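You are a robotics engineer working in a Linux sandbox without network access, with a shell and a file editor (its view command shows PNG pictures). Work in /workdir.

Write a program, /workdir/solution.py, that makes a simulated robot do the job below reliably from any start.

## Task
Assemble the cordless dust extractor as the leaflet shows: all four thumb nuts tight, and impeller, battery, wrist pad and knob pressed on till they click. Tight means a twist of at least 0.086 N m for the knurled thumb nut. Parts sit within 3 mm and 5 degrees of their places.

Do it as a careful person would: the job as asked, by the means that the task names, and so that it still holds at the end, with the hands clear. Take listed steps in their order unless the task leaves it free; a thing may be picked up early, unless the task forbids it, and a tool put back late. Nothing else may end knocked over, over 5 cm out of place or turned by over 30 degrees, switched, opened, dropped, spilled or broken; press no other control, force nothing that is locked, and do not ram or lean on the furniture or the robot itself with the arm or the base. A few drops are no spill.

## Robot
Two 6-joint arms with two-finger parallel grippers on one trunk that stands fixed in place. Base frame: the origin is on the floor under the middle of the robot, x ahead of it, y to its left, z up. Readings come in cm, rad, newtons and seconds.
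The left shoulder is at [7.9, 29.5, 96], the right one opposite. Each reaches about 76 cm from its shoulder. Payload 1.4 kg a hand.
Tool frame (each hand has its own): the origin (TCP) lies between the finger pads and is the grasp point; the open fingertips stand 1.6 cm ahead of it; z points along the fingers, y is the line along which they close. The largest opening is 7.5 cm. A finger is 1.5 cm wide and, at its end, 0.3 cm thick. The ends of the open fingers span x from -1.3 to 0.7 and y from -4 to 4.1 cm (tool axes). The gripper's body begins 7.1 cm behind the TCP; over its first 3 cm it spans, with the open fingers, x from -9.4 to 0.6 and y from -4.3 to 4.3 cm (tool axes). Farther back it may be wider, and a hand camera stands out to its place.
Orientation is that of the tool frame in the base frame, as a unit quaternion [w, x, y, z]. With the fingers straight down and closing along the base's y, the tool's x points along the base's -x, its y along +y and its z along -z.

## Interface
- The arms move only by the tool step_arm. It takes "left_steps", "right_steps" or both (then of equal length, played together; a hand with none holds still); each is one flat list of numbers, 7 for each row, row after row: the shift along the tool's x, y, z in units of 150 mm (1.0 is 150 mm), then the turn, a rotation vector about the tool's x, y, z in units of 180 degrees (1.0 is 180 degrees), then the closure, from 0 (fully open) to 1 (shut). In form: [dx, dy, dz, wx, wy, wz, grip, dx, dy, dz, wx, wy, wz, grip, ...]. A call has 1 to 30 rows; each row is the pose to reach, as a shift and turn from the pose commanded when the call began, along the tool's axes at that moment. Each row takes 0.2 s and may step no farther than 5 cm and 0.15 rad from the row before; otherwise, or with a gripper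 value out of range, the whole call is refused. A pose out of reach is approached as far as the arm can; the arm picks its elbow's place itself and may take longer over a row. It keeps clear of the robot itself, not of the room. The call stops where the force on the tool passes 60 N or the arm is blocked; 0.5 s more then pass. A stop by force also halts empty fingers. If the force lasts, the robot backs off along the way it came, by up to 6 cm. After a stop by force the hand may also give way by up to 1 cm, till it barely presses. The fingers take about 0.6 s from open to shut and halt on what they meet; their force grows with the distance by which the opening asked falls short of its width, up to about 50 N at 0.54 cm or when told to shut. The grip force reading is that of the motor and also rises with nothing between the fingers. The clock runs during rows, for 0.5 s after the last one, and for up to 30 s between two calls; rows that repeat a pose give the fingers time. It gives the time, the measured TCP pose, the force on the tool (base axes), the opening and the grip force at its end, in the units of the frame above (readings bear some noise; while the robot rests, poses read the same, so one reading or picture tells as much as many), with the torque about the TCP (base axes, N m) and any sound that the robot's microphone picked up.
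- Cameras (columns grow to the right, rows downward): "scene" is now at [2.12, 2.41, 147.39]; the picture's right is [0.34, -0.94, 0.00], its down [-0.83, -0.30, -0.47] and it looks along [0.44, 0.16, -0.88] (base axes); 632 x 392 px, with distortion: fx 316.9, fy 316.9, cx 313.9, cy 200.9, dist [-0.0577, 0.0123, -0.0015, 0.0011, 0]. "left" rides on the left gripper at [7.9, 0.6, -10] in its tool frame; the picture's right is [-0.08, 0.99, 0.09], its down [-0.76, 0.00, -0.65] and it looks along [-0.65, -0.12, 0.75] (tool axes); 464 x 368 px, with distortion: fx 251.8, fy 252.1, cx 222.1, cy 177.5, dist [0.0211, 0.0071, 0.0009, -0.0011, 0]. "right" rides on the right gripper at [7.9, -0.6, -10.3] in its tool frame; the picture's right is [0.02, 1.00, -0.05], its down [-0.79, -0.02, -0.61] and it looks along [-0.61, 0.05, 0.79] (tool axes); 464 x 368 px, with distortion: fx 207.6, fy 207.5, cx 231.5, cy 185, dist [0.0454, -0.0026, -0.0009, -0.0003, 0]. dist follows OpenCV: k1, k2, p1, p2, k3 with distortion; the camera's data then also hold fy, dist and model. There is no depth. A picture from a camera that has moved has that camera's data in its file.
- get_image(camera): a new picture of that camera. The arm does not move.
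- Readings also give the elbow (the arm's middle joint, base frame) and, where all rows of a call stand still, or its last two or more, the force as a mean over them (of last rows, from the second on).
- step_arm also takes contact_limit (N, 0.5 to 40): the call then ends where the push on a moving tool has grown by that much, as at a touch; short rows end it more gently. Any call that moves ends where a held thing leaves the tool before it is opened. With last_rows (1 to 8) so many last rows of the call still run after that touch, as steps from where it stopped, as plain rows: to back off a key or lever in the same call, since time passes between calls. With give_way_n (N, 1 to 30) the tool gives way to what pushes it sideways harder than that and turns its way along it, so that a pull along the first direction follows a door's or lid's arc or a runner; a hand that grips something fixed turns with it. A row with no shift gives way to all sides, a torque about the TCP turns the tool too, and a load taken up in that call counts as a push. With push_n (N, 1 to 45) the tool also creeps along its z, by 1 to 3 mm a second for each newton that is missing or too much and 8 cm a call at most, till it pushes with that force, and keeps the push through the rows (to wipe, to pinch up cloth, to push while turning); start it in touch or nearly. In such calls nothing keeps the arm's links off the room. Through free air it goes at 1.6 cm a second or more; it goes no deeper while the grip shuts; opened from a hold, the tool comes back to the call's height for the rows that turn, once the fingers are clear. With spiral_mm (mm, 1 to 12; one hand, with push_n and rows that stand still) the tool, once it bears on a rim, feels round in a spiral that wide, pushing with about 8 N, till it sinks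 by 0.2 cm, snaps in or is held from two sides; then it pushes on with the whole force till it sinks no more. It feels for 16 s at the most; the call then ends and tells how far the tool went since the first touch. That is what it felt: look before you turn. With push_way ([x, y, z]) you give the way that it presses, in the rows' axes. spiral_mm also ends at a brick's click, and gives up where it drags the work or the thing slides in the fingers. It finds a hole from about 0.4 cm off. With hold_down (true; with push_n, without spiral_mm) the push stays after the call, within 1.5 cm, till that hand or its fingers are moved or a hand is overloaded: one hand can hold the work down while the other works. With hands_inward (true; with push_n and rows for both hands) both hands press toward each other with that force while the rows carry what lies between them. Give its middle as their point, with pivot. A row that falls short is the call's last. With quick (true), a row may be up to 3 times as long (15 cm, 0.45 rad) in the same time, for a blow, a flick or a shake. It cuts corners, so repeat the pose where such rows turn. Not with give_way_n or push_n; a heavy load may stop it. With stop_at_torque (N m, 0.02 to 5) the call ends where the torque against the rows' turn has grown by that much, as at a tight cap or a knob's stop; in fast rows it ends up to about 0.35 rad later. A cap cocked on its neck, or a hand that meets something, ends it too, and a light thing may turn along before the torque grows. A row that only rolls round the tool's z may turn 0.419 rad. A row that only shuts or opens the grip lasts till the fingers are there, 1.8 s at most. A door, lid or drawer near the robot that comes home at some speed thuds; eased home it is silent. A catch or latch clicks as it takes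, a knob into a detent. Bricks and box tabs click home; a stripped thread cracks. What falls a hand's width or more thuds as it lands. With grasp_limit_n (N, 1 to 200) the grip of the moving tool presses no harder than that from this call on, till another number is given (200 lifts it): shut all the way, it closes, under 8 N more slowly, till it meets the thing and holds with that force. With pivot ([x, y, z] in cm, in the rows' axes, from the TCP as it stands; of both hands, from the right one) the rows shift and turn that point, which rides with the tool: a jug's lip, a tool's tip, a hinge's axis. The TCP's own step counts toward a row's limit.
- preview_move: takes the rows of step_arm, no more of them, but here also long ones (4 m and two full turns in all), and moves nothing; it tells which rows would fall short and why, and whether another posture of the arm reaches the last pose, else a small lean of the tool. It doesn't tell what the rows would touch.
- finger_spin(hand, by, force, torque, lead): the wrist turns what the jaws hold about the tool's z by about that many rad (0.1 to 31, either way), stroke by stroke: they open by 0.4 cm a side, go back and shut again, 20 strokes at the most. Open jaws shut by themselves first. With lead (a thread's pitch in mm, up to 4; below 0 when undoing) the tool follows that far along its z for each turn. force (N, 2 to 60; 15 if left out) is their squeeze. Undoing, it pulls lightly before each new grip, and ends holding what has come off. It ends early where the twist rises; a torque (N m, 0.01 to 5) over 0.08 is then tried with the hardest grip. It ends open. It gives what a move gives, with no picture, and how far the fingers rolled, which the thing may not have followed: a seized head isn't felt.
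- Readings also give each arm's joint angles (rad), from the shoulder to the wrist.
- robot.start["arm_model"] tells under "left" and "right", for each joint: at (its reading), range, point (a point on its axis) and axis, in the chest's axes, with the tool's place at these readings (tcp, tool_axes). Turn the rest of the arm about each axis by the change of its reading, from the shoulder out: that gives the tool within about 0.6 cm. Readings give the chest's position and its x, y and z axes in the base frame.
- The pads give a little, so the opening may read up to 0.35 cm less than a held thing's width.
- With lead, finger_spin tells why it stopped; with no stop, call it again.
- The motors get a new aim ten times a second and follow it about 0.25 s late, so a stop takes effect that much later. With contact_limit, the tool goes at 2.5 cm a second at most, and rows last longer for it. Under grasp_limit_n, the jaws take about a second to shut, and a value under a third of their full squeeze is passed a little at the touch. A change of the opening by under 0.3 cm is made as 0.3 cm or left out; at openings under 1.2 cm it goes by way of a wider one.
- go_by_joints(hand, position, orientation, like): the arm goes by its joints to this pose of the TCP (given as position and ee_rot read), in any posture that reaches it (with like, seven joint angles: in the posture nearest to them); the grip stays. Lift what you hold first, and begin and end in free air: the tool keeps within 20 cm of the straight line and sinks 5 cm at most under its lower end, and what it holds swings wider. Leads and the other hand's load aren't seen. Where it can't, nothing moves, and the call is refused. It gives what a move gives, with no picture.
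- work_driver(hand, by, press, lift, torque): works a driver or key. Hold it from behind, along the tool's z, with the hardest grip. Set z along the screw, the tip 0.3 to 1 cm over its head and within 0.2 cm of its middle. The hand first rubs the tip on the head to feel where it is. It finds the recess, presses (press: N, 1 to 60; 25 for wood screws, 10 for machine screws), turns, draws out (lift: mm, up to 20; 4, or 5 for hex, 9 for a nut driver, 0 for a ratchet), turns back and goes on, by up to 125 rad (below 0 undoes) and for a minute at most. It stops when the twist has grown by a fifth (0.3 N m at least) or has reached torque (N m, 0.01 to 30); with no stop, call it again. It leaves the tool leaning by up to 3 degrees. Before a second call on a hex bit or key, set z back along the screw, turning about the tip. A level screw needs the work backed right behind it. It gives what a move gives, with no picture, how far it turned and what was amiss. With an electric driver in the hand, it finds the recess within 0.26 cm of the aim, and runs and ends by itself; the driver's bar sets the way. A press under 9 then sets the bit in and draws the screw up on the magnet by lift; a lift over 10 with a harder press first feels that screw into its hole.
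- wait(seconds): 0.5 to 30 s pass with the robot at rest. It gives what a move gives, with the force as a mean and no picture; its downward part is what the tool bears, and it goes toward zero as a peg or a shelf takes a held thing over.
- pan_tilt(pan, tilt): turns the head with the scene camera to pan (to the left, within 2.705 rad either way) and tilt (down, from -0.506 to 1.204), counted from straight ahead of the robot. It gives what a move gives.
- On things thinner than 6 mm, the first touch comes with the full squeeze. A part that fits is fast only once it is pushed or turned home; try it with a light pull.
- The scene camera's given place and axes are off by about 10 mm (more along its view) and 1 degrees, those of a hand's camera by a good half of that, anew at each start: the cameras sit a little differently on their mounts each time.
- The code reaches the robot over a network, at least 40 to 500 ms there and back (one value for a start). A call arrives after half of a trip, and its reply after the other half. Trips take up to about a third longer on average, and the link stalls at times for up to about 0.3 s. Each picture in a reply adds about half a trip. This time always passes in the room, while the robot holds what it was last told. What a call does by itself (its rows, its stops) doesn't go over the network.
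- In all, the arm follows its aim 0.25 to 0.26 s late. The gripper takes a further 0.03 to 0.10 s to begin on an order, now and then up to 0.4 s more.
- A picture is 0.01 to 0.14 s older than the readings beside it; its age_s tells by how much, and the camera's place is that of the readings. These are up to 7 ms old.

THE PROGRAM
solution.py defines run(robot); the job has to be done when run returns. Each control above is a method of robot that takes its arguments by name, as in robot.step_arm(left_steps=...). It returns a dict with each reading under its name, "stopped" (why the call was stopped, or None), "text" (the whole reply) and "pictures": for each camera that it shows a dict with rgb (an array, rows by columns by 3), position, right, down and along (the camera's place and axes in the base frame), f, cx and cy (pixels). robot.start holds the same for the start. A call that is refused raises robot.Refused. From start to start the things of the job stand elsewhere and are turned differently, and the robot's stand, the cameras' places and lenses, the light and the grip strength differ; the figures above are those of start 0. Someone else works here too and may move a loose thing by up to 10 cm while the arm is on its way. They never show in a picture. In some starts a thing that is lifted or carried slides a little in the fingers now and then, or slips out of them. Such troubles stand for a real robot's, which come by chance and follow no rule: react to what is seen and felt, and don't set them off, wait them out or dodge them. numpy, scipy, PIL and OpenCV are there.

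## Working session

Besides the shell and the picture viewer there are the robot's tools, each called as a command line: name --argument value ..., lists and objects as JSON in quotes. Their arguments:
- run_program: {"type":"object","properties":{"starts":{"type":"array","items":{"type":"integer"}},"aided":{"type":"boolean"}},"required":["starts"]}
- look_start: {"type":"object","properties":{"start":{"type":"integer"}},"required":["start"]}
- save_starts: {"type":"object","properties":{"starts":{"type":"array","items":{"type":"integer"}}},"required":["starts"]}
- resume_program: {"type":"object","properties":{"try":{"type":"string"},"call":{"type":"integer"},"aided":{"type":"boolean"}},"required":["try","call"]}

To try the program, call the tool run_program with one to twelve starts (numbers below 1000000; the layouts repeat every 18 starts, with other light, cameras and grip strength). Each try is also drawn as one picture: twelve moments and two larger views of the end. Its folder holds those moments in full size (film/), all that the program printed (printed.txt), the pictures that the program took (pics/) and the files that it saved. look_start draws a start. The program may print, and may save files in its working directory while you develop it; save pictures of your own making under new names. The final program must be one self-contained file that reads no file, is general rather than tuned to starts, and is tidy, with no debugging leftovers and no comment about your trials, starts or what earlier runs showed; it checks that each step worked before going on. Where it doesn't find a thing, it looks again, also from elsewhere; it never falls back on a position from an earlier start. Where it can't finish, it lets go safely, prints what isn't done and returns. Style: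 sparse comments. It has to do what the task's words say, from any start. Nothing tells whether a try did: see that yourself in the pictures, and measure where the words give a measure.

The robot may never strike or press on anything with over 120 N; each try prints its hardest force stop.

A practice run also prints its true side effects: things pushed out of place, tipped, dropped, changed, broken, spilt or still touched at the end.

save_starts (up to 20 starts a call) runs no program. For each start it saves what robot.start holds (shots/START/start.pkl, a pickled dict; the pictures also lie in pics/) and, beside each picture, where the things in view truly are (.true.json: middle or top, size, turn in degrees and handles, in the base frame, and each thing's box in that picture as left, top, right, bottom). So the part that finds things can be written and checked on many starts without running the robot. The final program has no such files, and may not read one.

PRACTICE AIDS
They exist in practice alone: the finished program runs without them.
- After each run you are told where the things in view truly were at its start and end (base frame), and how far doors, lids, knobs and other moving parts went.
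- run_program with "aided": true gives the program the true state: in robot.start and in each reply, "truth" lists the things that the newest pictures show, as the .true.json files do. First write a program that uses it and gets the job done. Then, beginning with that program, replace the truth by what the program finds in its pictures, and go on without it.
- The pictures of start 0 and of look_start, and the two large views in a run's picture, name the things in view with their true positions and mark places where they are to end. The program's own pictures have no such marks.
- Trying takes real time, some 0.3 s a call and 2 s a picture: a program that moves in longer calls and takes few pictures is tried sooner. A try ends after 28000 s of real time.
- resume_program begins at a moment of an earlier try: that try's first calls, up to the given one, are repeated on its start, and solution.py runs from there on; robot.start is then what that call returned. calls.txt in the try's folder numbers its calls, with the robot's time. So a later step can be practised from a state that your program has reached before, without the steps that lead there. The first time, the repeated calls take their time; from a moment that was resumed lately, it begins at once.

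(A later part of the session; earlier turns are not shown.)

```bash
cd /workdir && wc -l src/*.py && cat src/h_hands.py
```

```text
   101 src/a_geom.py
   290 src/b_vision.py
   224 src/c_parts.py
   155 src/d_kin.py
   247 src/e_arm.py
   183 src/f_room.py
   318 src/g_eyes.py
   441 src/h_hands.py
   475 src/i_job.py
    14 src/z_main.py
  2448 total

# ---------------------------------------------------------------- picking up, moving and setting down

HANDY = np.array([34, 0])
PLAIN_SIGHT = 100
FIRM = CHASSIS, PAD, KNOB, HOOD


def too_far(chassis):
    return max(apply(chassis, (*BAY, 0))[0] - 46, apply(chassis, (*FAN, 0))[0] - 45, 0)


def remoteness(T, easy=60):
    return max(min(norm((T[:3, 3] - shoulder(side))[:2]) for side in (1, -1)) - easy, 0)


def burden(chassis):
    farthest = max(remoteness(chassis @ shift(*at), 53) for at in STUDS)
    aside = max(abs(chassis[1, 3]) - 7, 0)
    return too_far(chassis) + farthest + 0.4 * aside + 25 * wrap(yaw_of(chassis) - np.pi / 2, np.pi) ** 2


class Hands(Eyes):
    def move_chassis(self, T):
        for thing in self.things:
            if thing.seat is not None:
                thing.T = T @ thing.seat

    def lose(self, thing, point):
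        self.things.remove(thing)
        self.last_seen[thing.kind] = np.r_[point[:2], self.level + 0.6]

    def miss(self, thing):
        self.lose(thing, thing.middle)
        raise Trouble(f"the {thing.kind.name} is not where it was")

    def assembly(self, kinds):
        """The fitted things of these kinds, and their shape on the chassis."""
        group = [t for t in self.things if t.seat is not None and t.kind in kinds]
        return group, [solid.moved(t.seat) for t in group for solid in t.kind.shape]

    def sight_base(self, view, kinds=FIRM, slack=0.5):
        """Finds where the chassis stands, by the fitted things of these kinds."""
        level = pose(rot_z(yaw_of(self.chassis.T)), (*self.chassis.T[:2, 3], self.level))
        group, shape = self.assembly(kinds)
        others, prior = self.in_the_way(view, self.chassis.middle, *group), spread(slack, 0.05, 0.12, 3 * slack)
        if len(outline(view, shape, self.chassis.T, others)[0]) < PLAIN_SIGHT and self.active.held:
            fit = Fit(view, shape, self.chassis.T, spread(0.1, 0.05, 0.12, 0.5), others, (4, 2, 2), level)
            say("  base hidden", view.n, fit.share, fit.count, showgap(gap(fit.T, level))); dev_fit(view, CHASSIS, fit)  #dev
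            self.move_chassis(fit.T if fit.share > 0.5 else self.chassis.T)
            return
        fit = Fit(view, shape, self.chassis.T, prior, others, (6, 4, 2, 2), level)
        if fit.share < 0.75:
            guesses = [level @ spin(turn * DEG) for turn in (0, -5, 5)]
            other = refine(view, shape, search(view, shape, guesses, prior, others) or fit, prior, others, level)
            fit = other if merit(other) > 1.15 * merit(fit) else fit
        say("  base", view.n, fit.share, fit.count, showgap(gap(fit.T, level))); dev_fit(view, CHASSIS, fit)  #dev
        if fit.share < (0.35 if norm(gap(fit.T, level)[:3]) < 0.4 else 0.55) or fit.count < 25:
            raise Trouble(f"the {kinds[0].name} is not where it was")
        self.move_chassis(fit.T)

    def peek(self, arm, T, kinds):
        """Where the load would hide the chassis from the tool pose T, sights it from beside that pose."""
        shape, boxes = self.assembly(kinds)[1], self.obstacles(arm)

        def shown(tool):
            q = arm.cal.joints(tool, 0.03)
            if q is None or tool is not T and self.clearance(arm, q, arm.width, boxes) < 1:
                return 0
            view = arm.foresee(q)
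            return len(outline(view, shape, self.chassis.T, [view.fingers, (arm.held.kind.shape, tool @ arm.held.grip)])[0])

        if shown(T) < 1.5 * PLAIN_SIGHT:
            beside = max((T, *(shift(*aside) @ T for radius in (6, 10) for aside in ring(radius, 1, n=8))), key=shown)
            say("PEEK", shown(T), shown(beside))  #dev
            self.travel(arm, beside)
            view = self.look(arm)
            self.sight_held(view, arm.held)
            self.sight_base(view, kinds)

    def sight_small(self, view, thing):
        kind, prior = thing.kind, spread(1, 0.03, 0.1, 5 if thing.lying else 0.1)

        def fit_near(T):
            return search(view, kind.shape, [T], prior, self.in_the_way(view, thing.middle, thing), 18, 2, (5, 3, 2))

        fit = fit_near(thing.T)
        say("  loose", view.n, kind.name, fit and (round(float(fit.share), 2), int(fit.count), showgap(gap(fit.T, thing.T)))); dev_fit(view, kind, fit)  #dev
        screened = box_distances(packed([(self.shelf.T, SHELF.size)]), np.linspace(thing.middle, view.T[:3, 3], 30)).min() < 1
        if screened and not (fit and fit.share > 0.7 and fit.count > 40):
            return
        over = kind is NUT and not thing.lying and fit_near(thing.T @ pose(FINGERS_DOWN, kind.size[2] * UP))
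        if over: say("    over", over.share, merit(over) / merit(fit))  #dev
        if fit and over and over.share > 0.6 and merit(over) > (0.97 if tilt_of(over.T) > 1 else 1.1) * merit(fit):
            thing.T = over.T
            raise Trouble("the thumb nut lies the other way up")
        if not fit or fit.share < (0.42 if thing.lying else 0.5):
            self.miss(thing)
        T = min(perched(kind, fit.T, fit.eye, packed(self.boxes(thing)), 0.2), default=fit.T,
                key=lambda at: off_line(at[:3, 3], thing.eye, thing.T[:3, 3]) + 0.2 * abs(at[2, 3] - thing.T[2, 3]))
        # A grazing view tells little about how far off the part is.
        ray, back = T[:3, 3] - fit.eye, gap(thing.T, T)[:3]
        weighted = ray * [1, 1, 10]
        thing.T = shift(*ray * (weighted @ back) / (weighted @ ray)) @ T if abs(back[2]) < 0.45 else T

    def sight_large(self, view, thing):
        kind, others, prior = thing.kind, self.in_the_way(view, thing.middle, thing), spread(1, 0.4, 4, 6)
        fit = search(view, kind.shape, [thing.T], prior, others, 18, 2, (5, 3, 2))
        if fit and fit.share < 0.7:
            guesses = [thing.T @ spin(turn * DEG) for turn in range(-14, 15, 7)]
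            fit = max(fit, search(view, kind.shape, guesses, prior, others, 45, 5) or fit, key=merit)
        fit = fit and refine(view, kind.shape, fit, prior, others)
        say("  loose", view.n, kind.name, fit and (round(float(fit.share), 2), int(fit.count), showgap(gap(fit.T, thing.T)))); dev_fit(view, kind, fit)  #dev
        if not fit or fit.share < 0.55:
            self.miss(thing)
        doubt, rest = min(((gap(T, fit.T) @ spread(9, 0.25, 1.3, 90) @ gap(T, fit.T), T)
                           for T in resting(kind, fit.T, fit.eye, self.board.T, 0.5)), key=lambda pair: pair[0])
        thing.T = Fit(view, kind.shape, rest, spread(1, 0.02, 0.3, 5), others, (4, 2, 2)).T if doubt < 9 else fit.T
        say("    rest", doubt, showgap(gap(thing.T, rest)))  #dev

    def sight_held(self, view, thing):
        """Finds how the thing sits in the fingers."""
        kind, T, others = thing.kind, view.tool @ thing.grip, [view.fingers]
        shape = damper_shape(np.clip(view.width, 0.6, 1.4), thing.grip[1, :3]) if kind is DAMPER else kind.shape
        prior = spread(0.5, 0.01, 0.2, 0.1) if kind.small else spread(0.5, 0.04, 1, 2)
        fit = Fit(view, shape, T, prior, others, (6, 4, 2, 2))
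        if fit.share < (0.7 if kind.small else 0.85):
            prior = spread(0.5, 0.05, 6, 0.1) if kind.small else spread(0.5, 0.4, 5, 5)
            guesses = [view.tool @ nudge(thing.grip, np.r_[0, 0, 0, 0, turn * DEG, 0]) for turn in (0, -8, 8)]
            other = max(fit, search(view, shape, guesses, prior, others, 20) or fit, key=merit)
            other = other if kind.small else refine(view, shape, other, prior, others, T)
            fit = other if other.share > fit.share + (0.15 if kind.small else 0.05) else fit
        say("  held", view.n, kind.name, fit.share, fit.count, showgap(gap(inv(view.tool) @ fit.T, thing.grip))); dev_fit(view, kind, fit)  #dev
        if fit.share < (0.28 if norm(gap(fit.T, T)[:3]) < 0.15 else 0.45):
            raise Trouble(f"the {kind.name} has shifted in the fingers")
        thing.T, thing.grip = fit.T, inv(view.tool) @ fit.T

    def line_up(self, arm, sight, point, tolerance):
        """Hovers so that a dip lands a tool point as at the pose that sight gives; gives that pose."""
        spare = 0.0
        for attempt in range(9):
            goal = sight()
            miss, height = arm.landing(goal, point)[0], arm.height(goal, point)
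            askew = abs(miss[3:]).max() > (1.5 + 0.2 * attempt) * DEG
            say("  line_up", showgap(miss), "height", height, "elbow", arm.q[2])  #dev
            if (0.25 if arm.held else -0.2) < height < 1.4 and norm(miss[:2]) < tolerance * (1.3 + 0.25 * attempt) and not askew:
                return goal
            spare += 0.2 * (height < 0.25)
            if not 0.25 < height < 1.4 or norm(miss[:2]) > 0.6 or askew:
                arm.hover(goal, point, spare)
            arm.trim(goal, point, tolerance)
        raise Trouble("the hand does not come to rest over its aim")

    def holds(self, thing, T, rise=None, ways=None, skip=None):
        """The least strain and its tool pose on a thing at T, by (arm, pitch, hold): to take it, or to put it there from rise."""
        kind, options = thing.kind, {}
        boxes = {arm: self.obstacles(arm, thing, skip) for arm in self.arms}
        if ways is None:
            ways = itertools.product(self.arms, PITCHES, [hold for hold in kind.holds if not hold.lift])
        for arm, pitch, hold in ways:
            least, outward = np.inf, (T[:3, 3] - shoulder(arm.side)) * [1, 1, 0] @ T[:3, :3]
            opening = hold.letting_go if rise else hold.opening
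            for tool in sorted(kind.turns @ hold.pose(kind.floor, pitch), key=lambda tool: tool[:3, 0] @ outward):
                strain = self.strain(arm, T @ tool, opening, boxes[arm], rise or kind.headroom, limit=least)
                if strain < least:
                    slant = (pitch / DEG - 10) ** 2 / 1200 + bool(rise) * max(abs(pitch / DEG - 5) - 25, 0) / 3
                    least, options[arm, pitch, hold] = strain, (strain + hold.cost + slant, tool)
        return options

    def any_holds(self, thing, skip=None):
        return self.holds(thing, thing.T, None, itertools.product(self.arms, PITCHES, thing.kind.holds), skip)

    @staticmethod
    def carry(takes, puts):
        """The easiest (strain, arm, hold, tool pose) that suits both ends of a carry."""
        return min(((takes[key][0] + puts[key][0], key[0], key[2], takes[key][1]) for key in takes if key in puts),
                   key=lambda plan: plan[0], default=(np.inf, None, None, None))

    def grasp(self, arm, thing, hold, tool, sight):
        """Shuts the fingers on a thing whose pose sight mends from a view; tool is their pose on it.
        Tells whether they got all the way down."""
        kind, thing.hold = thing.kind, hold
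        say("PICK", kind.name, arm.hand, show(thing.T), "pitch", np.arccos(-(thing.T @ tool)[2, 2]) / DEG, hold.cost); DEV["tag"] = "pick " + kind.name  #dev
        self.travel(arm, above(thing.T @ tool, kind.headroom), hold.opening)
        # Beside the board the last bit goes straight down, as a dip's arc would meet the board's edge.
        ledge = self.level + 0.05 - apply(thing.T @ tool, finger_points(hold.opening))[:, 2].min()
        ledge, looks = ledge * (ledge > 0.3), itertools.count()

        def aim():
            before = thing.T
            sight(self.look(arm))
            if not kind.small and thing.seat is None:
                thing.T = nudge(before, gap(thing.T, before) / max(next(looks), 1))
            q = arm.cal.joints(thing.T @ tool)
            if q is None or self.clearance(arm, q, hold.opening, self.obstacles(arm, thing), True) < -0.1:
                raise Trouble(f"the {kind.name} needs another hold")
            return shift(z=ledge) @ thing.T @ tool

        goal = self.line_up(arm, aim, TIPS, 0.05 + (0.04 if kind.small else 0.07) * hold.slack)
        if ledge:
            arm.dip(goal, TIPS)
            goal = shift(z=-ledge) @ goal
            arm.glide(shift(z=0.1) @ goal, pace=0.25)
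            say("  ledge", ledge, showgap(gap(arm.tool, goal)))  #dev
        grounded = not kind.floor + hold.lift
        arm.dip(goal, TIPS, 3 * grounded)
        say("  dipped", showgap(gap(arm.tool, goal)))  #dev
        landed = arm.tool
        short = grounded * (landed[2, 3] - goal[2, 3])
        if short < 0.4:
            thing.T = slide_to(thing.T, thing.T[2, 3] + min(short, 0.2), (landed @ arm.cal.mount)[:3, 3])
        arm.grip(0, kind.squeeze)
        say("  gripped", arm.width, arm.reply[arm.hand + "_grasp_force"], showgap(gap(arm.tool, landed)))  #dev
        if not thing.fills(arm.width):
            if kind in (DAMPER, NUT, KNOB):
                self.lose(thing, thing.middle)
            raise Trouble(f"the fingers missed the {kind.name}")
        thing.grip = inv(landed) @ thing.T
        thing.grip[1, 3] -= (thing.grip @ tool)[1, 3]
        return short < 0.4

    def pick(self, arm, thing, hold, tool):
        sight = self.sight_small if thing.kind.small else self.sight_large
        sound = self.grasp(arm, thing, hold, tool, lambda view: sight(view, thing))
        arm.held = thing
        arm.rise(thing.kind.headroom)
        return sound

    @staticmethod
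    def release(arm, rise):
        thing = arm.held
        thing.T = arm.tool @ thing.grip
        arm.grip(thing.hold.letting_go)
        arm.held = thing.grip = None
        arm.rise(rise)

    def turned_to_suit(self, arm, T, rise):
        """Of the poses that are alike to T for the held thing, the turn that is easiest on the arm."""
        thing, boxes = arm.held, self.obstacles(arm)
        strains = [self.strain(arm, T @ turn @ inv(thing.grip), thing.hold.letting_go, boxes, rise, 0.4) for turn in thing.kind.turns]
        if min(strains) == np.inf:
            raise Trouble(f"the {thing.kind.name} cannot be put there as it is held")
        return thing.kind.turns[np.argmin(strains)]

    def set_down(self, arm, goal):
        """Lands the tool at goal and lets go."""
        rise = arm.held.kind.headroom
        say("SET DOWN", arm.held.kind.name, show(goal @ arm.held.grip)); DEV["tag"] = "set down"  #dev
        self.travel(arm, shift(z=rise) @ goal)
        arm.glide(shift(z=0.8) @ goal, pace=1.0)
        arm.dip(goal, TIPS, 3)
        self.release(arm, rise)

    def spots(self, thing):
        """Free places on the board for a thing, from the robot's front outward."""
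        kind = thing.kind
        radius = norm(np.subtract(kind.size[:2], kind.size[3])) + kind.size[3]
        points = apply(self.board.T, lattice((-12, 11, 24), (-36, 36, 73), (BOARD.size[2], BOARD.size[2], 1)))
        lanes = [(shift(*rot_z(bearing) @ [-too_far(self.chassis.T), 0, 0]) @ self.chassis.T, CHASSIS.size) for bearing in (-0.7, 0, 0.7)]
        room = box_distances(packed([*self.boxes(thing)[2:], *lanes]), points + 0.2 * UP).min(0) - radius
        spots = []
        for point in sorted(points[room > (1.8 if kind.small else 0.8)], key=lambda p: norm(p[:2] - HANDY)):
            if len(spots) < 10 and all(norm(point - spot) > 5.5 for spot in spots):
                spots.append(point)
        return spots

    def put_aside(self, arm):
        thing = arm.held
        for spot, yaw in itertools.product(sorted(self.spots(thing), key=lambda p: norm(p - thing.middle)), (0, 1, 2)):
            with contextlib.suppress(Trouble):
                T = pose(rot_z(yaw_of(thing.T) + yaw), spot)
                goal = T @ self.turned_to_suit(arm, T, thing.kind.headroom) @ inv(thing.grip)
                break
        else:
            raise Trouble(f"there is no free place for the {thing.kind.name}")
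        self.set_down(arm, goal)

    def relay(self, thing, puts, limit=np.inf):
        """Moves a thing to a free place, if it can be to one from which it can be taken as one of puts asks.
        Does nothing, and gives False, unless the strain of that is under limit."""
        kind, takes, plans = thing.kind, self.any_holds(thing), []
        takes = dict(sorted(takes.items(), key=lambda item: item[1][0])[:12])
        for spot, yaw in itertools.product(self.spots(thing) if takes else (), np.arange(0, 360 / kind.fold, 30) * DEG):
            T = pose(rot_z(yaw), spot)
            strain, *plan = self.carry(takes, self.holds(thing, T, ways=takes))
            if strain < np.inf:
                otherwise = 80 + norm(spot[:2] - HANDY) if norm(spot - thing.middle) > 8 else np.inf
                onward = min(self.carry(self.holds(thing, T, ways=puts), puts)[0], otherwise)
                plans += [(strain / 2 + onward, *plan, T)] * bool(onward < limit)
        if plans:
            _, arm, hold, tool, T = min(plans, key=lambda plan: plan[0])
            self.pick(arm, thing, hold, tool)
            self.set_down(arm, T @ self.turned_to_suit(arm, T, kind.headroom) @ inv(thing.grip))
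        return bool(plans)

    def hindrances(self, thing):
        """The loose neighbours that keep the fingers from a thing."""
        near = [t for t in self.things if t is not thing and t.seat is None and norm(t.middle - thing.middle) < 18]
        return (t for t in near if self.any_holds(thing, t))

    def stand_up(self, thing):
        """Rights a small part: the fingers take it leaning one way and set it down leaning the other.
        One that lies too awkwardly for that is first moved out. False if neither can be done."""
        kind, tilt = thing.kind, tilt_of(thing.T)
        foot, top = foot_of(kind, thing.T), np.arctan2(thing.T[1, 2], thing.T[0, 2])
        yaws = np.arange(24) * np.pi / 12
        # Each way of facing the part, with how far its top is then tipped forward.
        facings = [(yaw, s * np.pi) for yaw in yaws[::2] for s in (1, -1)] if tilt > 3 else [(top, tilt), (top + np.pi, -tilt)]
        facings += [(yaw, -lean) for yaw, lean in facings if kind is DAMPER]
        anyhow = [dataclasses.replace(hold, width=1.15 * hold.width, give=0.7) for hold in kind.holds if hold.lift]
        spots, boxes = [tuple(spot) for spot in self.spots(thing)], {arm: self.obstacles(arm, thing) for arm in self.arms}

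        def at(hold, point, yaw, pitch):
            return pose(rot_z(yaw), point) @ hold.pose(0, pitch)

        @functools.cache
        def strain(arm, hold, *where):
            return self.strain(arm, at(hold, *where), hold.opening, boxes[arm], kind.headroom) + hold.cost

        def plans(holds, ways):
            for arm, hold, (facing, lean), before, after in itertools.product(self.arms, holds, ways, PITCHES, PITCHES):
                left, first = lean + before - after, strain(arm, hold, tuple(foot), facing, before)
                upright = abs(left) < 21 * DEG
                if first == np.inf or not upright and abs(abs(left) - np.pi / 2) > 21 * DEG:
                    continue
                for spot, yaw in itertools.product(spots, yaws[::2]):
                    cost = first + strain(arm, hold, spot, yaw, after) + 6 * abs(wrap(left, np.pi / 2)) + abs(before) + abs(after)
                    if cost < np.inf and not upright:
                        cost += 20 + strain(arm, kind.holds[1], spot, yaw, -np.sign(left) * PITCHES[-1] * (holds is not anyhow))
                    if cost < np.inf:
                        yield cost, arm, hold, (foot, facing, before), (spot, yaw, after)

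        found = list(plans(kind.holds[1:4:2], facings)) or list(plans(anyhow, [(yaw, np.pi / 2) for yaw in yaws]))
        if not found:
            return False
        cost, arm, hold, source, target = min(found, key=lambda plan: plan[0])
        say("STAND UP", cost, tilt / DEG, np.array([*source[1:], *target[1:]]) / DEG)  #dev
        self.pick(arm, thing, hold, inv(thing.T) @ at(hold, *source))
        self.set_down(arm, at(hold, *target))
        self.lose(thing, thing.middle)
        return True

    def pulls(self, body, handles, skip):
        """Each short, free pull of the chassis or of a loose part: how much it helps, the handle, and the way."""
        hx, hy, _, corner = body.kind.size
        sole = np.vstack([oblong(hx, hy, 0.5, corner=corner), lattice((-hx, hx, 20), (0.6 - hy, hy - 0.6, 25), (0.5, 0.5, 1)),
                          lattice((0.6 - hx, hx - 0.6, 18), (-hy, hy, 2), (0.5, 0.5, 1))])
        load, ill = ([t for t in self.things if t.seat is not None], burden) if body is self.chassis else ([body], remoteness)
        boxes = packed(self.boxes(skip, *load)[2:])
        needed = np.minimum(box_distances(boxes, apply(body.T, sole)).min(1) - 0.15, np.where(boxes[1][:, 0] > 0.3, 2, 1.1))

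        def overhang(T):
            return max(0.9, (abs(apply(inv(self.board.T) @ T, sole)[:, :2]) - BOARD.size[:2]).max())

        yield 0, None, None
        for handle, bearing in itertools.product(handles, np.arange(-60, 61, 12) * DEG):
            T, way = flat(body.T), rot_z(bearing) @ [-1, 0, 0]
            for length in range(1, 7):
                point = apply(T, (*handle.seat[:2, 3], 0))
                lever = point - T[:3, 3]
                T = shift(*point + way) @ spin(np.cross(lever, way)[2] / (hy * hy + lever @ lever)) @ shift(*-point) @ T
                if overhang(T) > overhang(body.T) or (box_distances(boxes, apply(T, sole)).min(1) < np.maximum(needed, 0.3)).any():
                    break
                yield ill(body.T) - ill(T) - 0.1 * length, handle, way * length

    def best_pull(self, body, handles, skip=None):
        return max(self.pulls(body, handles, skip), key=lambda pull: pull[0])

    def rake(self, thing):
        """Draws a flat part nearer with the shut fingertips on top of it; False if that cannot help."""
        hx, hy, top, _ = thing.kind.boxes[0][1]
        seats = [shift(*at) for at in lattice((1.4 - hx, hx - 1.4, 4), (1.4 - hy, hy - 1.4, 4), (top, top, 1))]
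        spots = sorted((Thing(SPOT, thing.T @ seat, seat=seat) for seat in seats), key=lambda spot: spot.T[0, 3])[:5]
        takes = {spot: self.holds(spot, spot.T) for spot in spots}
        gain, spot, way = self.best_pull(thing, filter(takes.get, spots))
        if gain < 1:
            return False
        strain, arm, hold, tool = self.carry(takes[spot], takes[spot])
        say("RAKE", round(strain), spot.seat[:2, 3], way[:2], hold.lean, round(remoteness(thing.T), 1)); DEV["tag"] = "rake"  #dev
        self.travel(arm, above(spot.T @ tool, SPOT.headroom), hold.opening)
        self.sight_large(self.look(arm), thing)
        goal = thing.T @ spot.seat @ tool
        arm.glide(shift(z=0.8) @ goal, pace=1.0)
        arm.dip(goal, TIPS, 4)
        say("  raking", showgap(gap(arm.tool, goal)), arm.q)  #dev
        arm.follow(arm.line(shift(*way) @ arm.tool, 0.3), extra=arm.bearing(2 * unit(way) - 5 * UP, TIPS))
        say("  raked", showgap(gap(arm.tool, goal)), self.look(arm) and truth_of(thing.kind.name))  #dev
        arm.rise(SPOT.headroom)
        thing.T = shift(*way) @ thing.T
        self.take_stock()
        return True

    def drag(self, handle, way):
        """Pulls the chassis by a handle, bit by bit, as long as that helps; False if the handle cannot be got at."""
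        def sight(view):
            self.sight_base(view, (*FIRM, FRAME), 1.5)
            handle.T = self.chassis.T @ handle.seat

        handle.T = self.chassis.T @ handle.seat
        takes, start = self.holds(handle, handle.T), self.chassis.T
        self.move_chassis(shift(*way) @ start)
        _, arm, hold, tool = self.carry(takes, self.holds(handle, self.chassis.T @ handle.seat, ways=takes))
        self.move_chassis(start)
        if arm is None:
            return False
        self.grasp(arm, handle, hold, tool, sight)
        first, handle.grip = arm.tool, None
        for _ in range(7):
            gain, _, way = self.best_pull(self.chassis, [handle])
            if gain < 0.7:
                break
            before = arm.tool
            T = shift(*(gap(before, first)[:3] + unit(way) * min(norm(way), 2.5))[:2]) @ first
            if arm.cal.joints(T, 0.1) is None:
                break
            arm.follow(arm.line(T, 0.4), extra=arm.bearing(3 * unit(way), TIPS))
            self.move_chassis(shift(*gap(arm.tool, before)[:2]) @ self.chassis.T)
            sight(self.look(arm))
            say("DRAG", handle.seat[:2, 3], way, show(self.chassis.T), showgap(gap(arm.tool, T)))  #dev
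        arm.relax()
        arm.grip(hold.opening)
        arm.rise(handle.kind.headroom)
        sight(self.look(arm))
        return True

    def draw_near(self, clear_way):
        """Slides the chassis toward the robot, by a stud or the impeller's hub, as far as that helps and the way is free."""
        for _ in range(6):
            handles = self.assembly([IMPELLER])[0] or [Thing(STUD, None, seat=shift(*at)) for at in STUDS]
            urgent = clear_way and too_far(self.chassis.T) > 4.5
            handles += [Thing(PIN, None, seat=shift(*SHAFT))] * bool(urgent)
            gain, handle, way = self.best_pull(self.chassis, handles)
            if gain > 2.5:
                if not self.drag(handle, way):
                    return
                continue
            blocking = [t for t in self.things if urgent and t.seat is None and t.kind not in (FRAME, IMPELLER)
                        and self.best_pull(self.chassis, handles, t)[0] > 3]
            if not blocking or not self.relay(blocking[0], {}):
                return
```

```bash
cd /workdir && cat src/i_job.py
```

```text
# ---------------------------------------------------------------- the job

@dataclasses.dataclass
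class Step:
    """A part comes down from rise above its seat, meets its guide at entry, and is in it once lower than inside.
    It is lined up by the fitted things of the kinds in base. plug is 1 for a square part that goes into
    its guide, and -1 for one that goes over it; a snug one is brought in over a corner from the start."""
    kind: Kind
    seat: np.ndarray
    rise: float
    entry: float
    inside: float
    base: tuple = FIRM
    clicks: bool = False
    plug: int = 0
    snug: bool = False


STEPS = [*(Step(DAMPER, shift(*at, PLATE), 5.5, 4.08, 3.6) for at in STUDS),
         Step(FRAME, shift(*FAN, 2.93), 4.5, 3.02, 2.55),
         Step(IMPELLER, shift(*FAN, 3.43), 3.5, 1.95, 1.4, (FRAME,), clicks=True),
         *(Step(NUT, shift(*STUDS[k], 5.8), 2.0, 0.23, 0.155, (*FIRM, FRAME)) for k in (0, 3, 1, 2)),
         Step(BATTERY, shift(*BAY, DECK), 3.0, 1.1, 1.3, clicks=True, plug=1),
         Step(PAD, shift(*BAY, DECK), 3.6, 1.1, 0.6, clicks=True, plug=-1, snug=True),
         Step(KNOB, shift(*SHAFT, 1.6), 2.8, 1.0, 0.65, clicks=True),
         Step(HOOD, shift(*FAN, DECK), 6.5, 0.5, 0.2, (*FIRM, FRAME), plug=-1),
         Step(FILTER, shift(*FAN, 7.4), 4.2, 2.4, 1.9, plug=1),
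         Step(GRILLE, shift(*FAN, 9.3), 2.5, 0.5, 0.15, plug=1, snug=True)]
PECKS = 0.1 * np.array([(0, 0), (0, 0), (1.2, 0), (-1.2, 0), (2.5, 0), (-2.5, 0), (0, 1), (0, -1)])
CORNERS = (-1, 1), (1, 1), (-1, -1), (1, -1)
EASY, RETRIES = 9, 10
NUT_RUN, NUT_OPENING, TIGHT = 6.4 * 2 * np.pi, 3.2, 0.14


class Job(Hands):
    def get_ready(self):
        for arm in self.arms:
            arm.follow(arm.sweep(arm.q, arm.cal.joints(self.rest(arm.side))))
        for pan in (0, 0.25, -0.25):
            with contextlib.suppress(Trouble):
                view = self.take_bearings(pan)
                self.find([view], CHASSIS)
            if self.things:
                break
        else:
            raise Trouble("the chassis is not in sight")
        self.chassis = self.things[0]
        self.chassis.T, self.chassis.seat = slide_to(flat(self.chassis.T), self.level, view.T[:3, 3]), np.eye(4)
        for kind in (IMPELLER, FRAME, PAD, HOOD, FILTER, GRILLE, BATTERY):
            self.find([view], kind)
        views = []
        for arm in self.arms[::-1]:
            views += self.calibrate(arm)
            self.arms[0].cal.x[:6] = gap(arm.cal.base @ shift(*shoulder(1)), shift(*shoulder(1)))
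            self.sight_shelf(view)
            DEV["tag"] = "survey"  #dev
            slants = [(0, -20, 0), (0, -35, 0), (0, 0, 0), (0, 15, 0), (60, -20, 0), (-60, -20, 0), (0, 30, 0), (0, 50, 0)]
            views += filter(None, (self.peer(arm, apply(self.board.T, [-10, y * arm.side, 1]), 24, slants, 1.6) for y in (4, 20, 36)))
        self.find_small(views, [DAMPER, NUT, KNOB])

    def take_stock(self):
        """Checks from the head that the large things are still where they were."""
        view = self.overview()
        whole = self.assembly((*FIRM, FRAME, IMPELLER))[1]
        for thing in [self.chassis] + [t for t in self.things if t.seat is None and t.grip is None and not t.kind.small]:
            kind = dataclasses.replace(CHASSIS, shape=whole) if thing is self.chassis else thing.kind
            known = self.things
            self.things = [t for t in known if t is not thing and (t.seat is None or thing is not self.chassis)]
            fit = Fit(view, kind.shape, thing.T, spread(0.5, 0.05, 0.3, 3), self.in_the_way(view, thing.middle), (3, 2, 2))
            say("  stock", kind.name, fit.share, fit.count, showgap(gap(fit.T, thing.T)))  #dev
            if fit.share < 0.65:
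                fit = self.find_large(view, kind, thing.T[:3, 3] + lattice((-6, 6, 2), (-6, 6, 2), (0, 0, 1)))
            if not fit and thing is self.chassis:
                fit = self.find_large(view, kind, thing.T[:3, 3] + lattice((-12, 12, 3), (-24, 24, 5), (0, 0, 1)))
            self.things = known
            if fit and (norm(gap(fit.T, thing.T)[:2]) > 0.5 or abs(gap(fit.T, thing.T)[5]) > 3 * DEG):
                thing.T = fit.T
        self.move_chassis(pose(rot_z(yaw_of(self.chassis.T)), (*self.chassis.T[:2, 3], self.level)))

    def recover(self):
        """After trouble: gets the hand clear and empty, and looks at how things now lie."""
        arm = self.active
        if arm:
            self.spoiled.append(arm.bound_for)
            if arm.hemmed_in:
                arm.back_off()
            arm.relax()
            if arm.held and (self.clicked or not arm.held.fills(arm.width) or self.caught(arm)):
                self.lose(arm.held, arm.tool[:3, 3])
                arm.held = None
            if not arm.held:
                arm.grip(min(max(arm.width + 0.8, arm.opening), 7.5))
            if arm.tool[2, 3] < self.level + 14:
                arm.rise(5.5)
        self.take_stock()
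        if arm and arm.held:
            self.put_aside(arm)

    def fetch(self, step):
        """Gives the arm once it holds the step's part as the seat needs it; None after a move that only prepares that."""
        kind = step.kind
        if self.missing(kind):
            self.seek(kind, self.last_seen.get(kind))
        if not self.loose(kind):
            raise Trouble(f"no {kind.name} is to be seen")
        if kind in (FILTER, GRILLE) and remoteness(self.loose(kind)[0].T) > 3 and self.rake(self.loose(kind)[0]):
            return None
        strays = [part for part in self.loose(kind) if (abs(apply(inv(self.chassis.T), part.middle)[:2]) < CHASSIS.size[:2]).all()]
        parts = sorted(strays or self.loose(kind), key=lambda part: (part.tries, part.kind.small and tilt_of(part.T) > 0.3))
        upright = [part for part in parts if not kind.small or tilt_of(part.T) < 0.3]
        puts = self.holds(parts[0], self.chassis.T @ step.seat, step.rise)
        if not puts:
            raise Trouble(f"the seat of the {kind.name} is out of reach")
        strain, arm, hold, tool, part = min(((*self.carry(self.holds(part, part.T, ways=puts), puts), part) for part in upright),
                                            key=lambda plan: plan[0] + 3 * plan[4].tries, default=[np.inf] * 5)
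        say("plan", strain, min(p[0] for p in puts.values()))  #dev
        part = parts[0] if strain == np.inf else part
        part.tries += 1
        if strain < np.inf:
            if strain < EASY or not self.relay(part, puts, strain - 4):
                if not self.pick(arm, part, hold, tool):
                    raise Trouble(f"the fingers hold only the top of the {kind.name}")
                return arm
        else:
            self.make_handy(part, puts, part in upright)
        part.tries -= 1
        return None

    def make_handy(self, part, puts, upright):
        """Rights a part, moves it out, or moves a neighbour away from it; with less room to spare if need be."""
        try:
            for self.daring in (0, 0.15, 0.3, 0.5):
                if self.relay(part, puts) if upright else self.stand_up(part):
                    return
                if upright and any(self.relay(thing, {}) for thing in self.hindrances(part)):
                    return
            raise Trouble(f"the {part.kind.name} cannot be got at")
        finally:
            self.daring = 0

    def insert(self, arm, step):
        """Brings the held part into its guide and down; gives its seat, turned to suit."""
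        part, gauged = arm.held, None
        seat = step.seat @ self.turned_to_suit(arm, self.chassis.T @ step.seat, step.rise)
        self.peek(arm, shift(z=step.rise) @ self.chassis.T @ seat @ inv(part.grip), step.base)
        self.travel(arm, shift(z=step.rise) @ self.chassis.T @ seat @ inv(part.grip))

        def sight(slant):
            view = self.look(arm)
            self.sight_held(view, part)
            self.sight_base(view, step.base)
            return shift(z=step.entry) @ self.chassis.T @ seat @ slant @ inv(part.grip)

        def depth():
            return arm.height(self.chassis.T @ seat @ inv(part.grip), part.grip[:3, 3])

        inward = apply(inv(self.chassis.T @ seat), shoulder(arm.side))[:2]
        corners = sorted(CORNERS, key=lambda corner: -inward @ corner)
        for attempt, offset in enumerate(PECKS):
            if part.kind is NUT and (attempt % 3 == 0 or norm(gap(part.grip, gauged)[:3]) > 0.1):
                gauged, offset = self.gauge(arm, shift(z=step.entry) @ seat, sight), 0 * offset
                if self.stands_pull(arm, seat, False) and self.start_nut(arm, seat):
                    return seat
            turn = (attempt + step.snug) % 4
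            if step.plug and turn:
                self.slide_in(arm, step, seat, sight, np.multiply(corners[turn // 3], 0.33 if attempt else 0.26))
            else:
                aside = rot_z(yaw_of(inv(part.grip) @ pose(FINGERS_DOWN))) @ (*offset * (not step.plug), 0)
                self.peck(arm, step, functools.partial(sight, shift(*aside)))
            if part.kind.small:
                say("  blind", showgap(gap(inv(self.chassis.T) @ arm.tool @ part.grip, seat)))  #dev
                sight(shift())
            say("PECK", attempt, "height", depth(), showgap(gap(inv(self.chassis.T) @ arm.tool @ part.grip, seat)), dev_where(self, arm, seat))  #dev
            if depth() < step.inside + 0.04 * min(step.entry, 0.5) * attempt or self.clicked and step.clicks:
                if step.entry > 1.2:
                    arm.lower(self.chassis.T @ seat @ inv(part.grip), part.grip[:3, 3])
                if part.kind is not NUT or self.start_nut(arm, seat):
                    return seat
            elif part.kind is NUT and self.stands_pull(arm, seat, False) and self.start_nut(arm, seat):
                return seat
            elif part.kind is DAMPER:
                self.note_touch(arm, shift(z=step.entry) @ seat)
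            arm.undip(1 if part.kind is NUT else 1.7)
        raise Trouble(f"the {part.kind.name} does not go into its place")

    def peck(self, arm, step, sight):
        """Dips the held part onto the mouth of its guide, and a little farther."""
        goal = self.line_up(arm, sight, arm.held.grip[:3, 3], 0.05)
        point = arm.held.grip[:3, 3]
        arm.dip(goal, point, 2)
        if step.entry < 1:
            arm.dip(shift(z=-min(step.entry + 0.05, 0.45)) @ goal, point, 3)
        else:
            arm.lower(shift(z=-1) @ goal, point)

    def gauge(self, arm, top, sight):
        """Rests a nut off centre on the top of its stud; gives its grip as mended by that touch."""
        nut = arm.held
        goal = self.line_up(arm, functools.partial(sight, shift(*0.36 * nut.grip[1, :3])), nut.grip[:3, 3], 0.07)
        arm.dip(shift(z=-0.2) @ goal, nut.grip[:3, 3], 2)
        sight(shift())
        self.note_touch(arm, top)
        return nut.grip

    def note_touch(self, arm, top):
        """Mends how far from the camera a part is held, given that it rests at the height of top."""
        part, height = arm.held, (self.chassis.T @ top)[2, 3]
        step = gap(slide_to(part.T, height, (arm.tool @ arm.cal.mount)[:3, 3]), part.T)[:3]
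        say("GAUGE", showgap(gap(inv(self.chassis.T) @ part.T, top)), step @ self.chassis.T[:3, :3] * 10, true_rel(part.kind.name, top))  #dev
        if abs(step[2]) < 0.35:
            part.grip = inv(arm.tool) @ shift(*step / max(1, norm(step) / (0.9 if part.kind is NUT else 0.3))) @ part.T

    def slide_in(self, arm, step, seat, sight, corner):
        """Dips one corner of a square part beside its guide, slides it up against the guide, and levels the part."""
        part = arm.held
        aside = -step.plug * np.r_[corner, 0]
        tilt = pose(rot(0.2 * np.cross(UP, np.r_[np.sign(corner) / part.kind.size[:2], 0])))
        goal = self.line_up(arm, functools.partial(sight, shift(*aside + 0.2 * UP) @ tilt), part.grip[:3, 3], 0.06)
        point, push = part.grip[:3, 3], (self.chassis.T @ seat)[:3, :3] @ unit(-aside)
        arm.dip(shift(z=-0.2) @ goal, point, 2)
        for T, force in ((shift(*-0.1 * (np.sign(aside) + UP)) @ tilt, 3), (shift(z=-0.3), 2), (shift(z=-min(step.entry, 1)), 0)):
            say("  slide", showgap(gap(inv(self.chassis.T @ seat) @ arm.tool @ part.grip, shift(z=step.entry))), aside)  #dev
            tool = shift(z=step.entry) @ self.chassis.T @ seat @ T @ inv(part.grip)
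            arm.follow(arm.line(tool, 0.25), extra=arm.bearing(force * push - (3 - force / 2) * UP, point))

    def press(self, arm, point, home):
        """Bears down ever harder, easing off in between, till something clicks or the tool point is far off the height home."""
        aim, push = arm.aim, arm.bearing(-UP, point)
        with contextlib.suppress(Trouble):
            for force in (20, 33, 44, 54):
                ramp = [*range(0, force - 5, 5), force - 4, force - 2]
                arm.play([aim + newtons * push for newtons in (*ramp[1:], force, *ramp[::-1])])
                say("  press", force, apply(arm.tool, point)[2] - home, (self.look(arm), [true_rel(k, s.seat) for s in STEPS for k in [s.kind.name] if k in DEV["tag"]])[1] if DEV["truth"] and force > 40 else "")  #dev
                if self.clicked or not -0.6 < apply(arm.tool, point)[2] - home < (0.8 if force < 30 else 0.5):
                    break
        arm.relax()

    def press_with_tips(self, part):
        takes = self.holds(part, part.T)
        _, arm, _, tool = self.carry(takes, takes)
        if arm is None:
            raise Trouble(f"the {part.kind.name} cannot be got at")
        tool = shift(z=part.kind.size[2] - part.kind.floor) @ tool
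        say("TIPS", arm.hand, np.arccos(-tool[2, 2]) / DEG)  #dev

        def sight():
            self.sight_base(self.look(arm))
            return shift(z=1) @ part.T @ tool

        self.travel(arm, shift(z=3) @ part.T @ tool, 0.7 if part.kind.small else 0.3)
        self.line_up(arm, sight, TIPS, 0.1)
        arm.lower(part.T @ tool, TIPS)
        self.press(arm, TIPS, apply(part.T @ tool, TIPS)[2])
        arm.rise(3.5)
        if not self.clicked:
            raise Trouble(f"the {part.kind.name} did not click")

    def seen_in_seat(self, part, view):
        kind = part.kind
        prior = spread(0.5, 0.02, 0.3, 0.1) if kind.small else spread(0.5, 0.05, 2, 4)
        with contextlib.suppress(Trouble):
            self.sight_base(view)
        others = self.in_the_way(view, part.middle, part)
        fit = search(view, kind.shape, [part.T], prior, others, 10, 2, (4, 3, 2))
        if fit and not kind.small:
            fit = refine(view, kind.shape, fit, prior, others, part.T)
        say("CONFIRM", view.n, kind.name, fit and (round(float(fit.share), 2), int(fit.count), round(float(off_line(part.middle, fit.eye, Thing(kind, fit.T).middle)), 2), round(float(norm(gap(fit.T, part.T)[3:5]) / DEG), 1)), true_rel(kind.name, part.seat)); dev_fit(view, kind, fit)  #dev
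        return bool(fit and fit.share > 0.55 and fit.count > 25 and norm(gap(fit.T, part.T)[3:5]) < 3 * DEG
                    and off_line(part.middle, fit.eye, Thing(kind, fit.T).middle) < 0.28)

    def sits(self, part, arm=None):
        """Checks by eye that a part sits in its seat, first with the arm that let go of it; else counts it as loose or lost."""
        views = [self.look(arm)] if arm else []
        if views and self.seen_in_seat(part, views[0]):
            return True
        more = self.glance(part.middle)
        if any(self.seen_in_seat(part, view) for view in more):
            return True
        fit = None if part.kind.small else max(filter(None, (self.askew(part, view) for view in views + more)), key=merit, default=None)
        say("  askew", fit and (fit.share, fit.count, showgap(gap(fit.T, part.T))))  #dev
        if fit and fit.share > 0.7 and fit.count > 60:
            part.seat, part.T, part.eye = None, fit.T, fit.eye
        else:
            self.lose(part, part.middle)
        return False

    def askew(self, part, view):
        """The best fit of a large part that lies tilted or too high on its seat."""
        shape, prior, others = part.kind.shape, spread(1.5, 1, 10, 10), self.in_the_way(view, part.middle, part)
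        guesses = [nudge(part.T, np.r_[0, 0, lift, x, y, 0]) for lift, x, y in lattice((0.5, 2.5, 3), (-0.2, 0.2, 3), (-0.2, 0.2, 3))]
        fit = search(view, shape, guesses, prior, others, 25, 6)
        return fit and refine(view, shape, fit, prior, others)

    def fit(self, arm, step):
        part = arm.held
        DEV["tag"] = "put " + part.kind.name  #dev
        seat = self.insert(arm, step)
        if step.clicks and not self.clicked:
            arm.play([arm.aim] * 3, 0, grasp_limit_n=200.0)
            self.press(arm, part.grip[:3, 3], (self.chassis.T @ seat)[2, 3])
        self.release(arm, max(step.entry + 1, part.kind.headroom))
        part.seat, part.T = seat, self.chassis.T @ seat
        return part

    def place(self, step):
        """Gives the step's part once it is in its seat. One that was lost over its seat may be in it already."""
        part = next((t for t in self.things if t.kind is step.kind and t.seat is not None
                     and norm(gap(t.seat, step.seat)[:2]) < 1), None)
        if not part and norm((self.last_seen.get(step.kind, np.inf) - (self.chassis.T @ step.seat)[:3, 3])[:2]) < 7:
            if self.missing(step.kind):
                self.things.append(Thing(step.kind, self.chassis.T @ step.seat, seat=step.seat))
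                part = self.things[-1] if self.sits(self.things[-1]) else None
        if not part:
            arm = next(filter(None, (self.fetch(step) for _ in range(5))), None)
            if arm is None:
                raise Trouble(f"the {step.kind.name} cannot be brought to its place")
            part = self.fit(arm, step)
        if not self.sits(part, self.active):
            raise Trouble(f"the {step.kind.name} does not sit in its place")
        if step.clicks and not self.clicked:
            self.press_with_tips(part)
            return self.place(step)
        return part

    def start_nut(self, arm, seat):
        """Gives the nut its first turn, in the grip that brought it; tells whether it then stands a light pull."""
        nut, axis, boxes, path = arm.held, (self.chassis.T @ seat)[:3, 3], self.obstacles(arm), []
        for angle in np.arange(1, 17) * 0.12:
            T = shift(*axis) @ spin(-angle) @ shift(*-axis) @ arm.tool
            q = arm.cal.joints(T, 0.05)
            if q is None or arm.cal.joints(above(T, 3), 0.05) is None or self.clearance(arm, q, NUT_OPENING, boxes, True) < 0.2:
                break
            path.append(q)
        if path:
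            arm.follow(path + path[-1:], extra=arm.bearing(-2 * UP, TIPS))
        nut.turned = 0.12 * len(path)
        say("  started", nut.turned, arm.twist, dev_where(self, arm, seat))  #dev
        return nut.turned < 0.5 or self.stands_pull(arm, seat, True)

    def stands_pull(self, arm, seat, in_doubt):
        """Whether the held nut stays on its stud when the hand lifts a little; if so, the hand comes down again."""
        nut, down = arm.held, arm.tool
        arm.undip(0.7)
        view = self.look(arm)
        with contextlib.suppress(Trouble):
            self.sight_held(view, nut)
        group, shape = self.assembly((*FIRM, FRAME))
        fit = search(view, shape, [self.chassis.T], spread(0.5, 0.3, 1.5, 1.5), self.in_the_way(view, nut.middle, *group), 16)
        say("PULL", view.n, showgap(gap(arm.tool, down)), fit.share, off_line(nut.T[:3, 3], fit.eye, (fit.T @ seat)[:3, 3]), true_rel("nut", seat), [t["tilt"] for t in truth_of("chassis")]); dev_fit(view, CHASSIS, fit)  #dev
        stays = off_line(nut.T[:3, 3], fit.eye, (fit.T @ seat)[:3, 3]) < 0.25 if fit and fit.share > 0.5 else in_doubt
        if stays:
            arm.dip(down, TIPS)
        return stays

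    def caught(self, arm):
        """Whether what the hand holds is a nut that has caught on a thread."""
        at = inv(self.chassis.T) @ arm.tool @ arm.held.grip
        seats = [step.seat for step in STEPS if step.kind is arm.held.kind is NUT and norm(gap(step.seat, at)[:3]) < 1.2]
        return any(self.stands_pull(arm, seat, True) for seat in seats)

    def stroke_plan(self, nut):
        """The arm and pitch that can turn a nut through the widest angle, and the yaws where a stroke begins and ends."""
        axis, plans = nut.T[:3, 3], []
        for arm, pitch in itertools.product(self.arms, PITCHES):
            boxes, yaws = self.obstacles(arm, nut), heading(arm.side, axis) + np.linspace(1.8, -1.8, 37)
            strains = [self.strain(arm, grip_pose(axis, yaw, pitch), NUT_OPENING, boxes, 2) for yaw in yaws]
            for first, last in itertools.combinations(range(len(yaws)), 2):
                if last - first <= 24:
                    cost = np.mean(strains[first:last + 1]) + abs(pitch - 0.2) * 3 + 40 * max(pitch - 0.4, 0) + (arm is not self.active)
                    plans.append((cost + 120 / (last - first), arm, pitch, yaws[first], yaws[last]))
        cost, *plan = min(plans, key=lambda plan: plan[0])
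        if cost == np.inf:
            raise Trouble("a thumb nut cannot be got at")
        return plan

    def tighten(self, nut):
        """Runs a nut down with a grip light enough to slip, then twists it with a firm one till it is tight."""
        arm, pitch, begin, end = self.stroke_plan(nut)
        nut.hold = NUT.holds[0]
        say("TIGHTEN", arm.hand, pitch / DEG, begin - end); DEV["tag"] = "tighten"  #dev

        def at(yaw, lift=0.0):
            return grip_pose(nut.T[:3, 3] + (lift + 0.3 * max(1 - nut.turned / NUT_RUN, 0)) * UP, yaw, pitch)

        def swing(a, b, push=0.0, pace=0.125):
            """Turns the hand from yaw a to yaw b: bearing down, or else lifted clear of the frame."""
            n, (lift, lead_in) = int(abs(b - a) / pace) + 1, (0, ()) if push else (0.6, (0, 0, 0))
            path = [arm.cal.joints(at(a + (b - a) * k / n, lift)) for k in (*lead_in, *range(1, n), n - 0.4, n - 0.1, n)]
            if any(q is None for q in path):
                raise Trouble("the nut has moved out of reach")
            arm.follow(path, extra=arm.bearing(-push * UP, TIPS))

        def sight():
            self.sight_base(self.look(arm), (*FIRM, FRAME))
            return at(begin)

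        def settle(in_doubt):
            if in_doubt or norm(arm.landing(at(begin), TIPS)[0][:2]) > 0.3:
                self.line_up(arm, sight, TIPS, 0.2)
            arm.dip(at(begin), TIPS)

        def go_back(yaw, in_doubt):
            arm.grip(NUT_OPENING)
            swing(yaw, begin)
            settle(in_doubt)

        def pinch(squeeze):
            arm.grip(0, squeeze)
            if not nut.fills(arm.width):
                raise Trouble("the fingers missed a thumb nut")

        def twist():
            """The twist read along a few short, firm strokes."""
            yaw, readings = begin, []
            pinch(40)
            while yaw > max(end + 0.1, begin - 0.7) and sum(r > nut.drag + TIGHT for r in readings) < 2:
                swing(yaw, yaw - 0.15, 8, 0.05)
                yaw -= 0.15
                readings.append(arm.twist)
                if arm.twist > nut.drag + 1.6 * TIGHT:
                    readings.append(arm.twist)
            nut.turned += begin - yaw
            go_back(yaw, True)
            say("  TWIST", nut.turned / 2 / np.pi, readings, true_rel("nut", nut.seat))  #dev
            return readings

        self.travel(arm, shift(z=2) @ at(begin), NUT_OPENING)
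        settle(True)
        if nut.turned < 3:
            nut.drag = np.clip(np.median(twist()), 0.03, 0.15)
        due = NUT_RUN
        for count in itertools.count(1):
            if nut.turned > due:
                if sum(r > nut.drag + TIGHT for r in twist()) >= 2:
                    nut.seat, nut.T = nut.seat @ shift(z=-0.4), nut.T @ shift(z=-0.4)
                    arm.rise(2.5)
                    return
                due = nut.turned + 2
            if nut.turned > 2 * NUT_RUN:
                nut.turned /= 2
                raise Trouble("a thumb nut does not come tight")
            pinch(12)
            nut.turned += begin - end
            swing(begin, end, 2)
            say("  stroke", nut.turned / 2 / np.pi, arm.twist, arm.width, showgap(gap(arm.tool, at(end))))  #dev
            if not nut.fills(arm.width):
                raise Trouble("the fingers slipped off a thumb nut")
            go_back(end, count % 3 == 0 or nut.turned > due or arm.q[2] < STRETCHED or norm(gap(arm.tool, at(end))[:2]) > 0.35)

    def persist(self, action, *args):
        """Tries an action again after each trouble, up to a limit."""
        for attempt in itertools.count():
            try:
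                if attempt:
                    self.recover()
                return action(*args)
            except (Trouble, self.robot.Refused):
                say("TROUBLE", sys.exc_info()[1])  #dev
                if attempt >= DEV.get("patience", 9): raise  #dev
                if attempt == RETRIES:
                    raise

    def do(self, step):
        self.sounds.clear()
        self.spoiled.clear()
        if step.kind in (DAMPER, FRAME, NUT, BATTERY):
            self.persist(self.draw_near, step.kind is not DAMPER)
        if step.kind is FRAME:
            for damper in STEPS[:4]:
                self.persist(self.place, damper)
        part = self.persist(self.place, step)
        if step.kind is NUT and DEV.get("loose nuts"): return  #dev
        if step.kind is NUT:
            self.persist(self.tighten, part)
```

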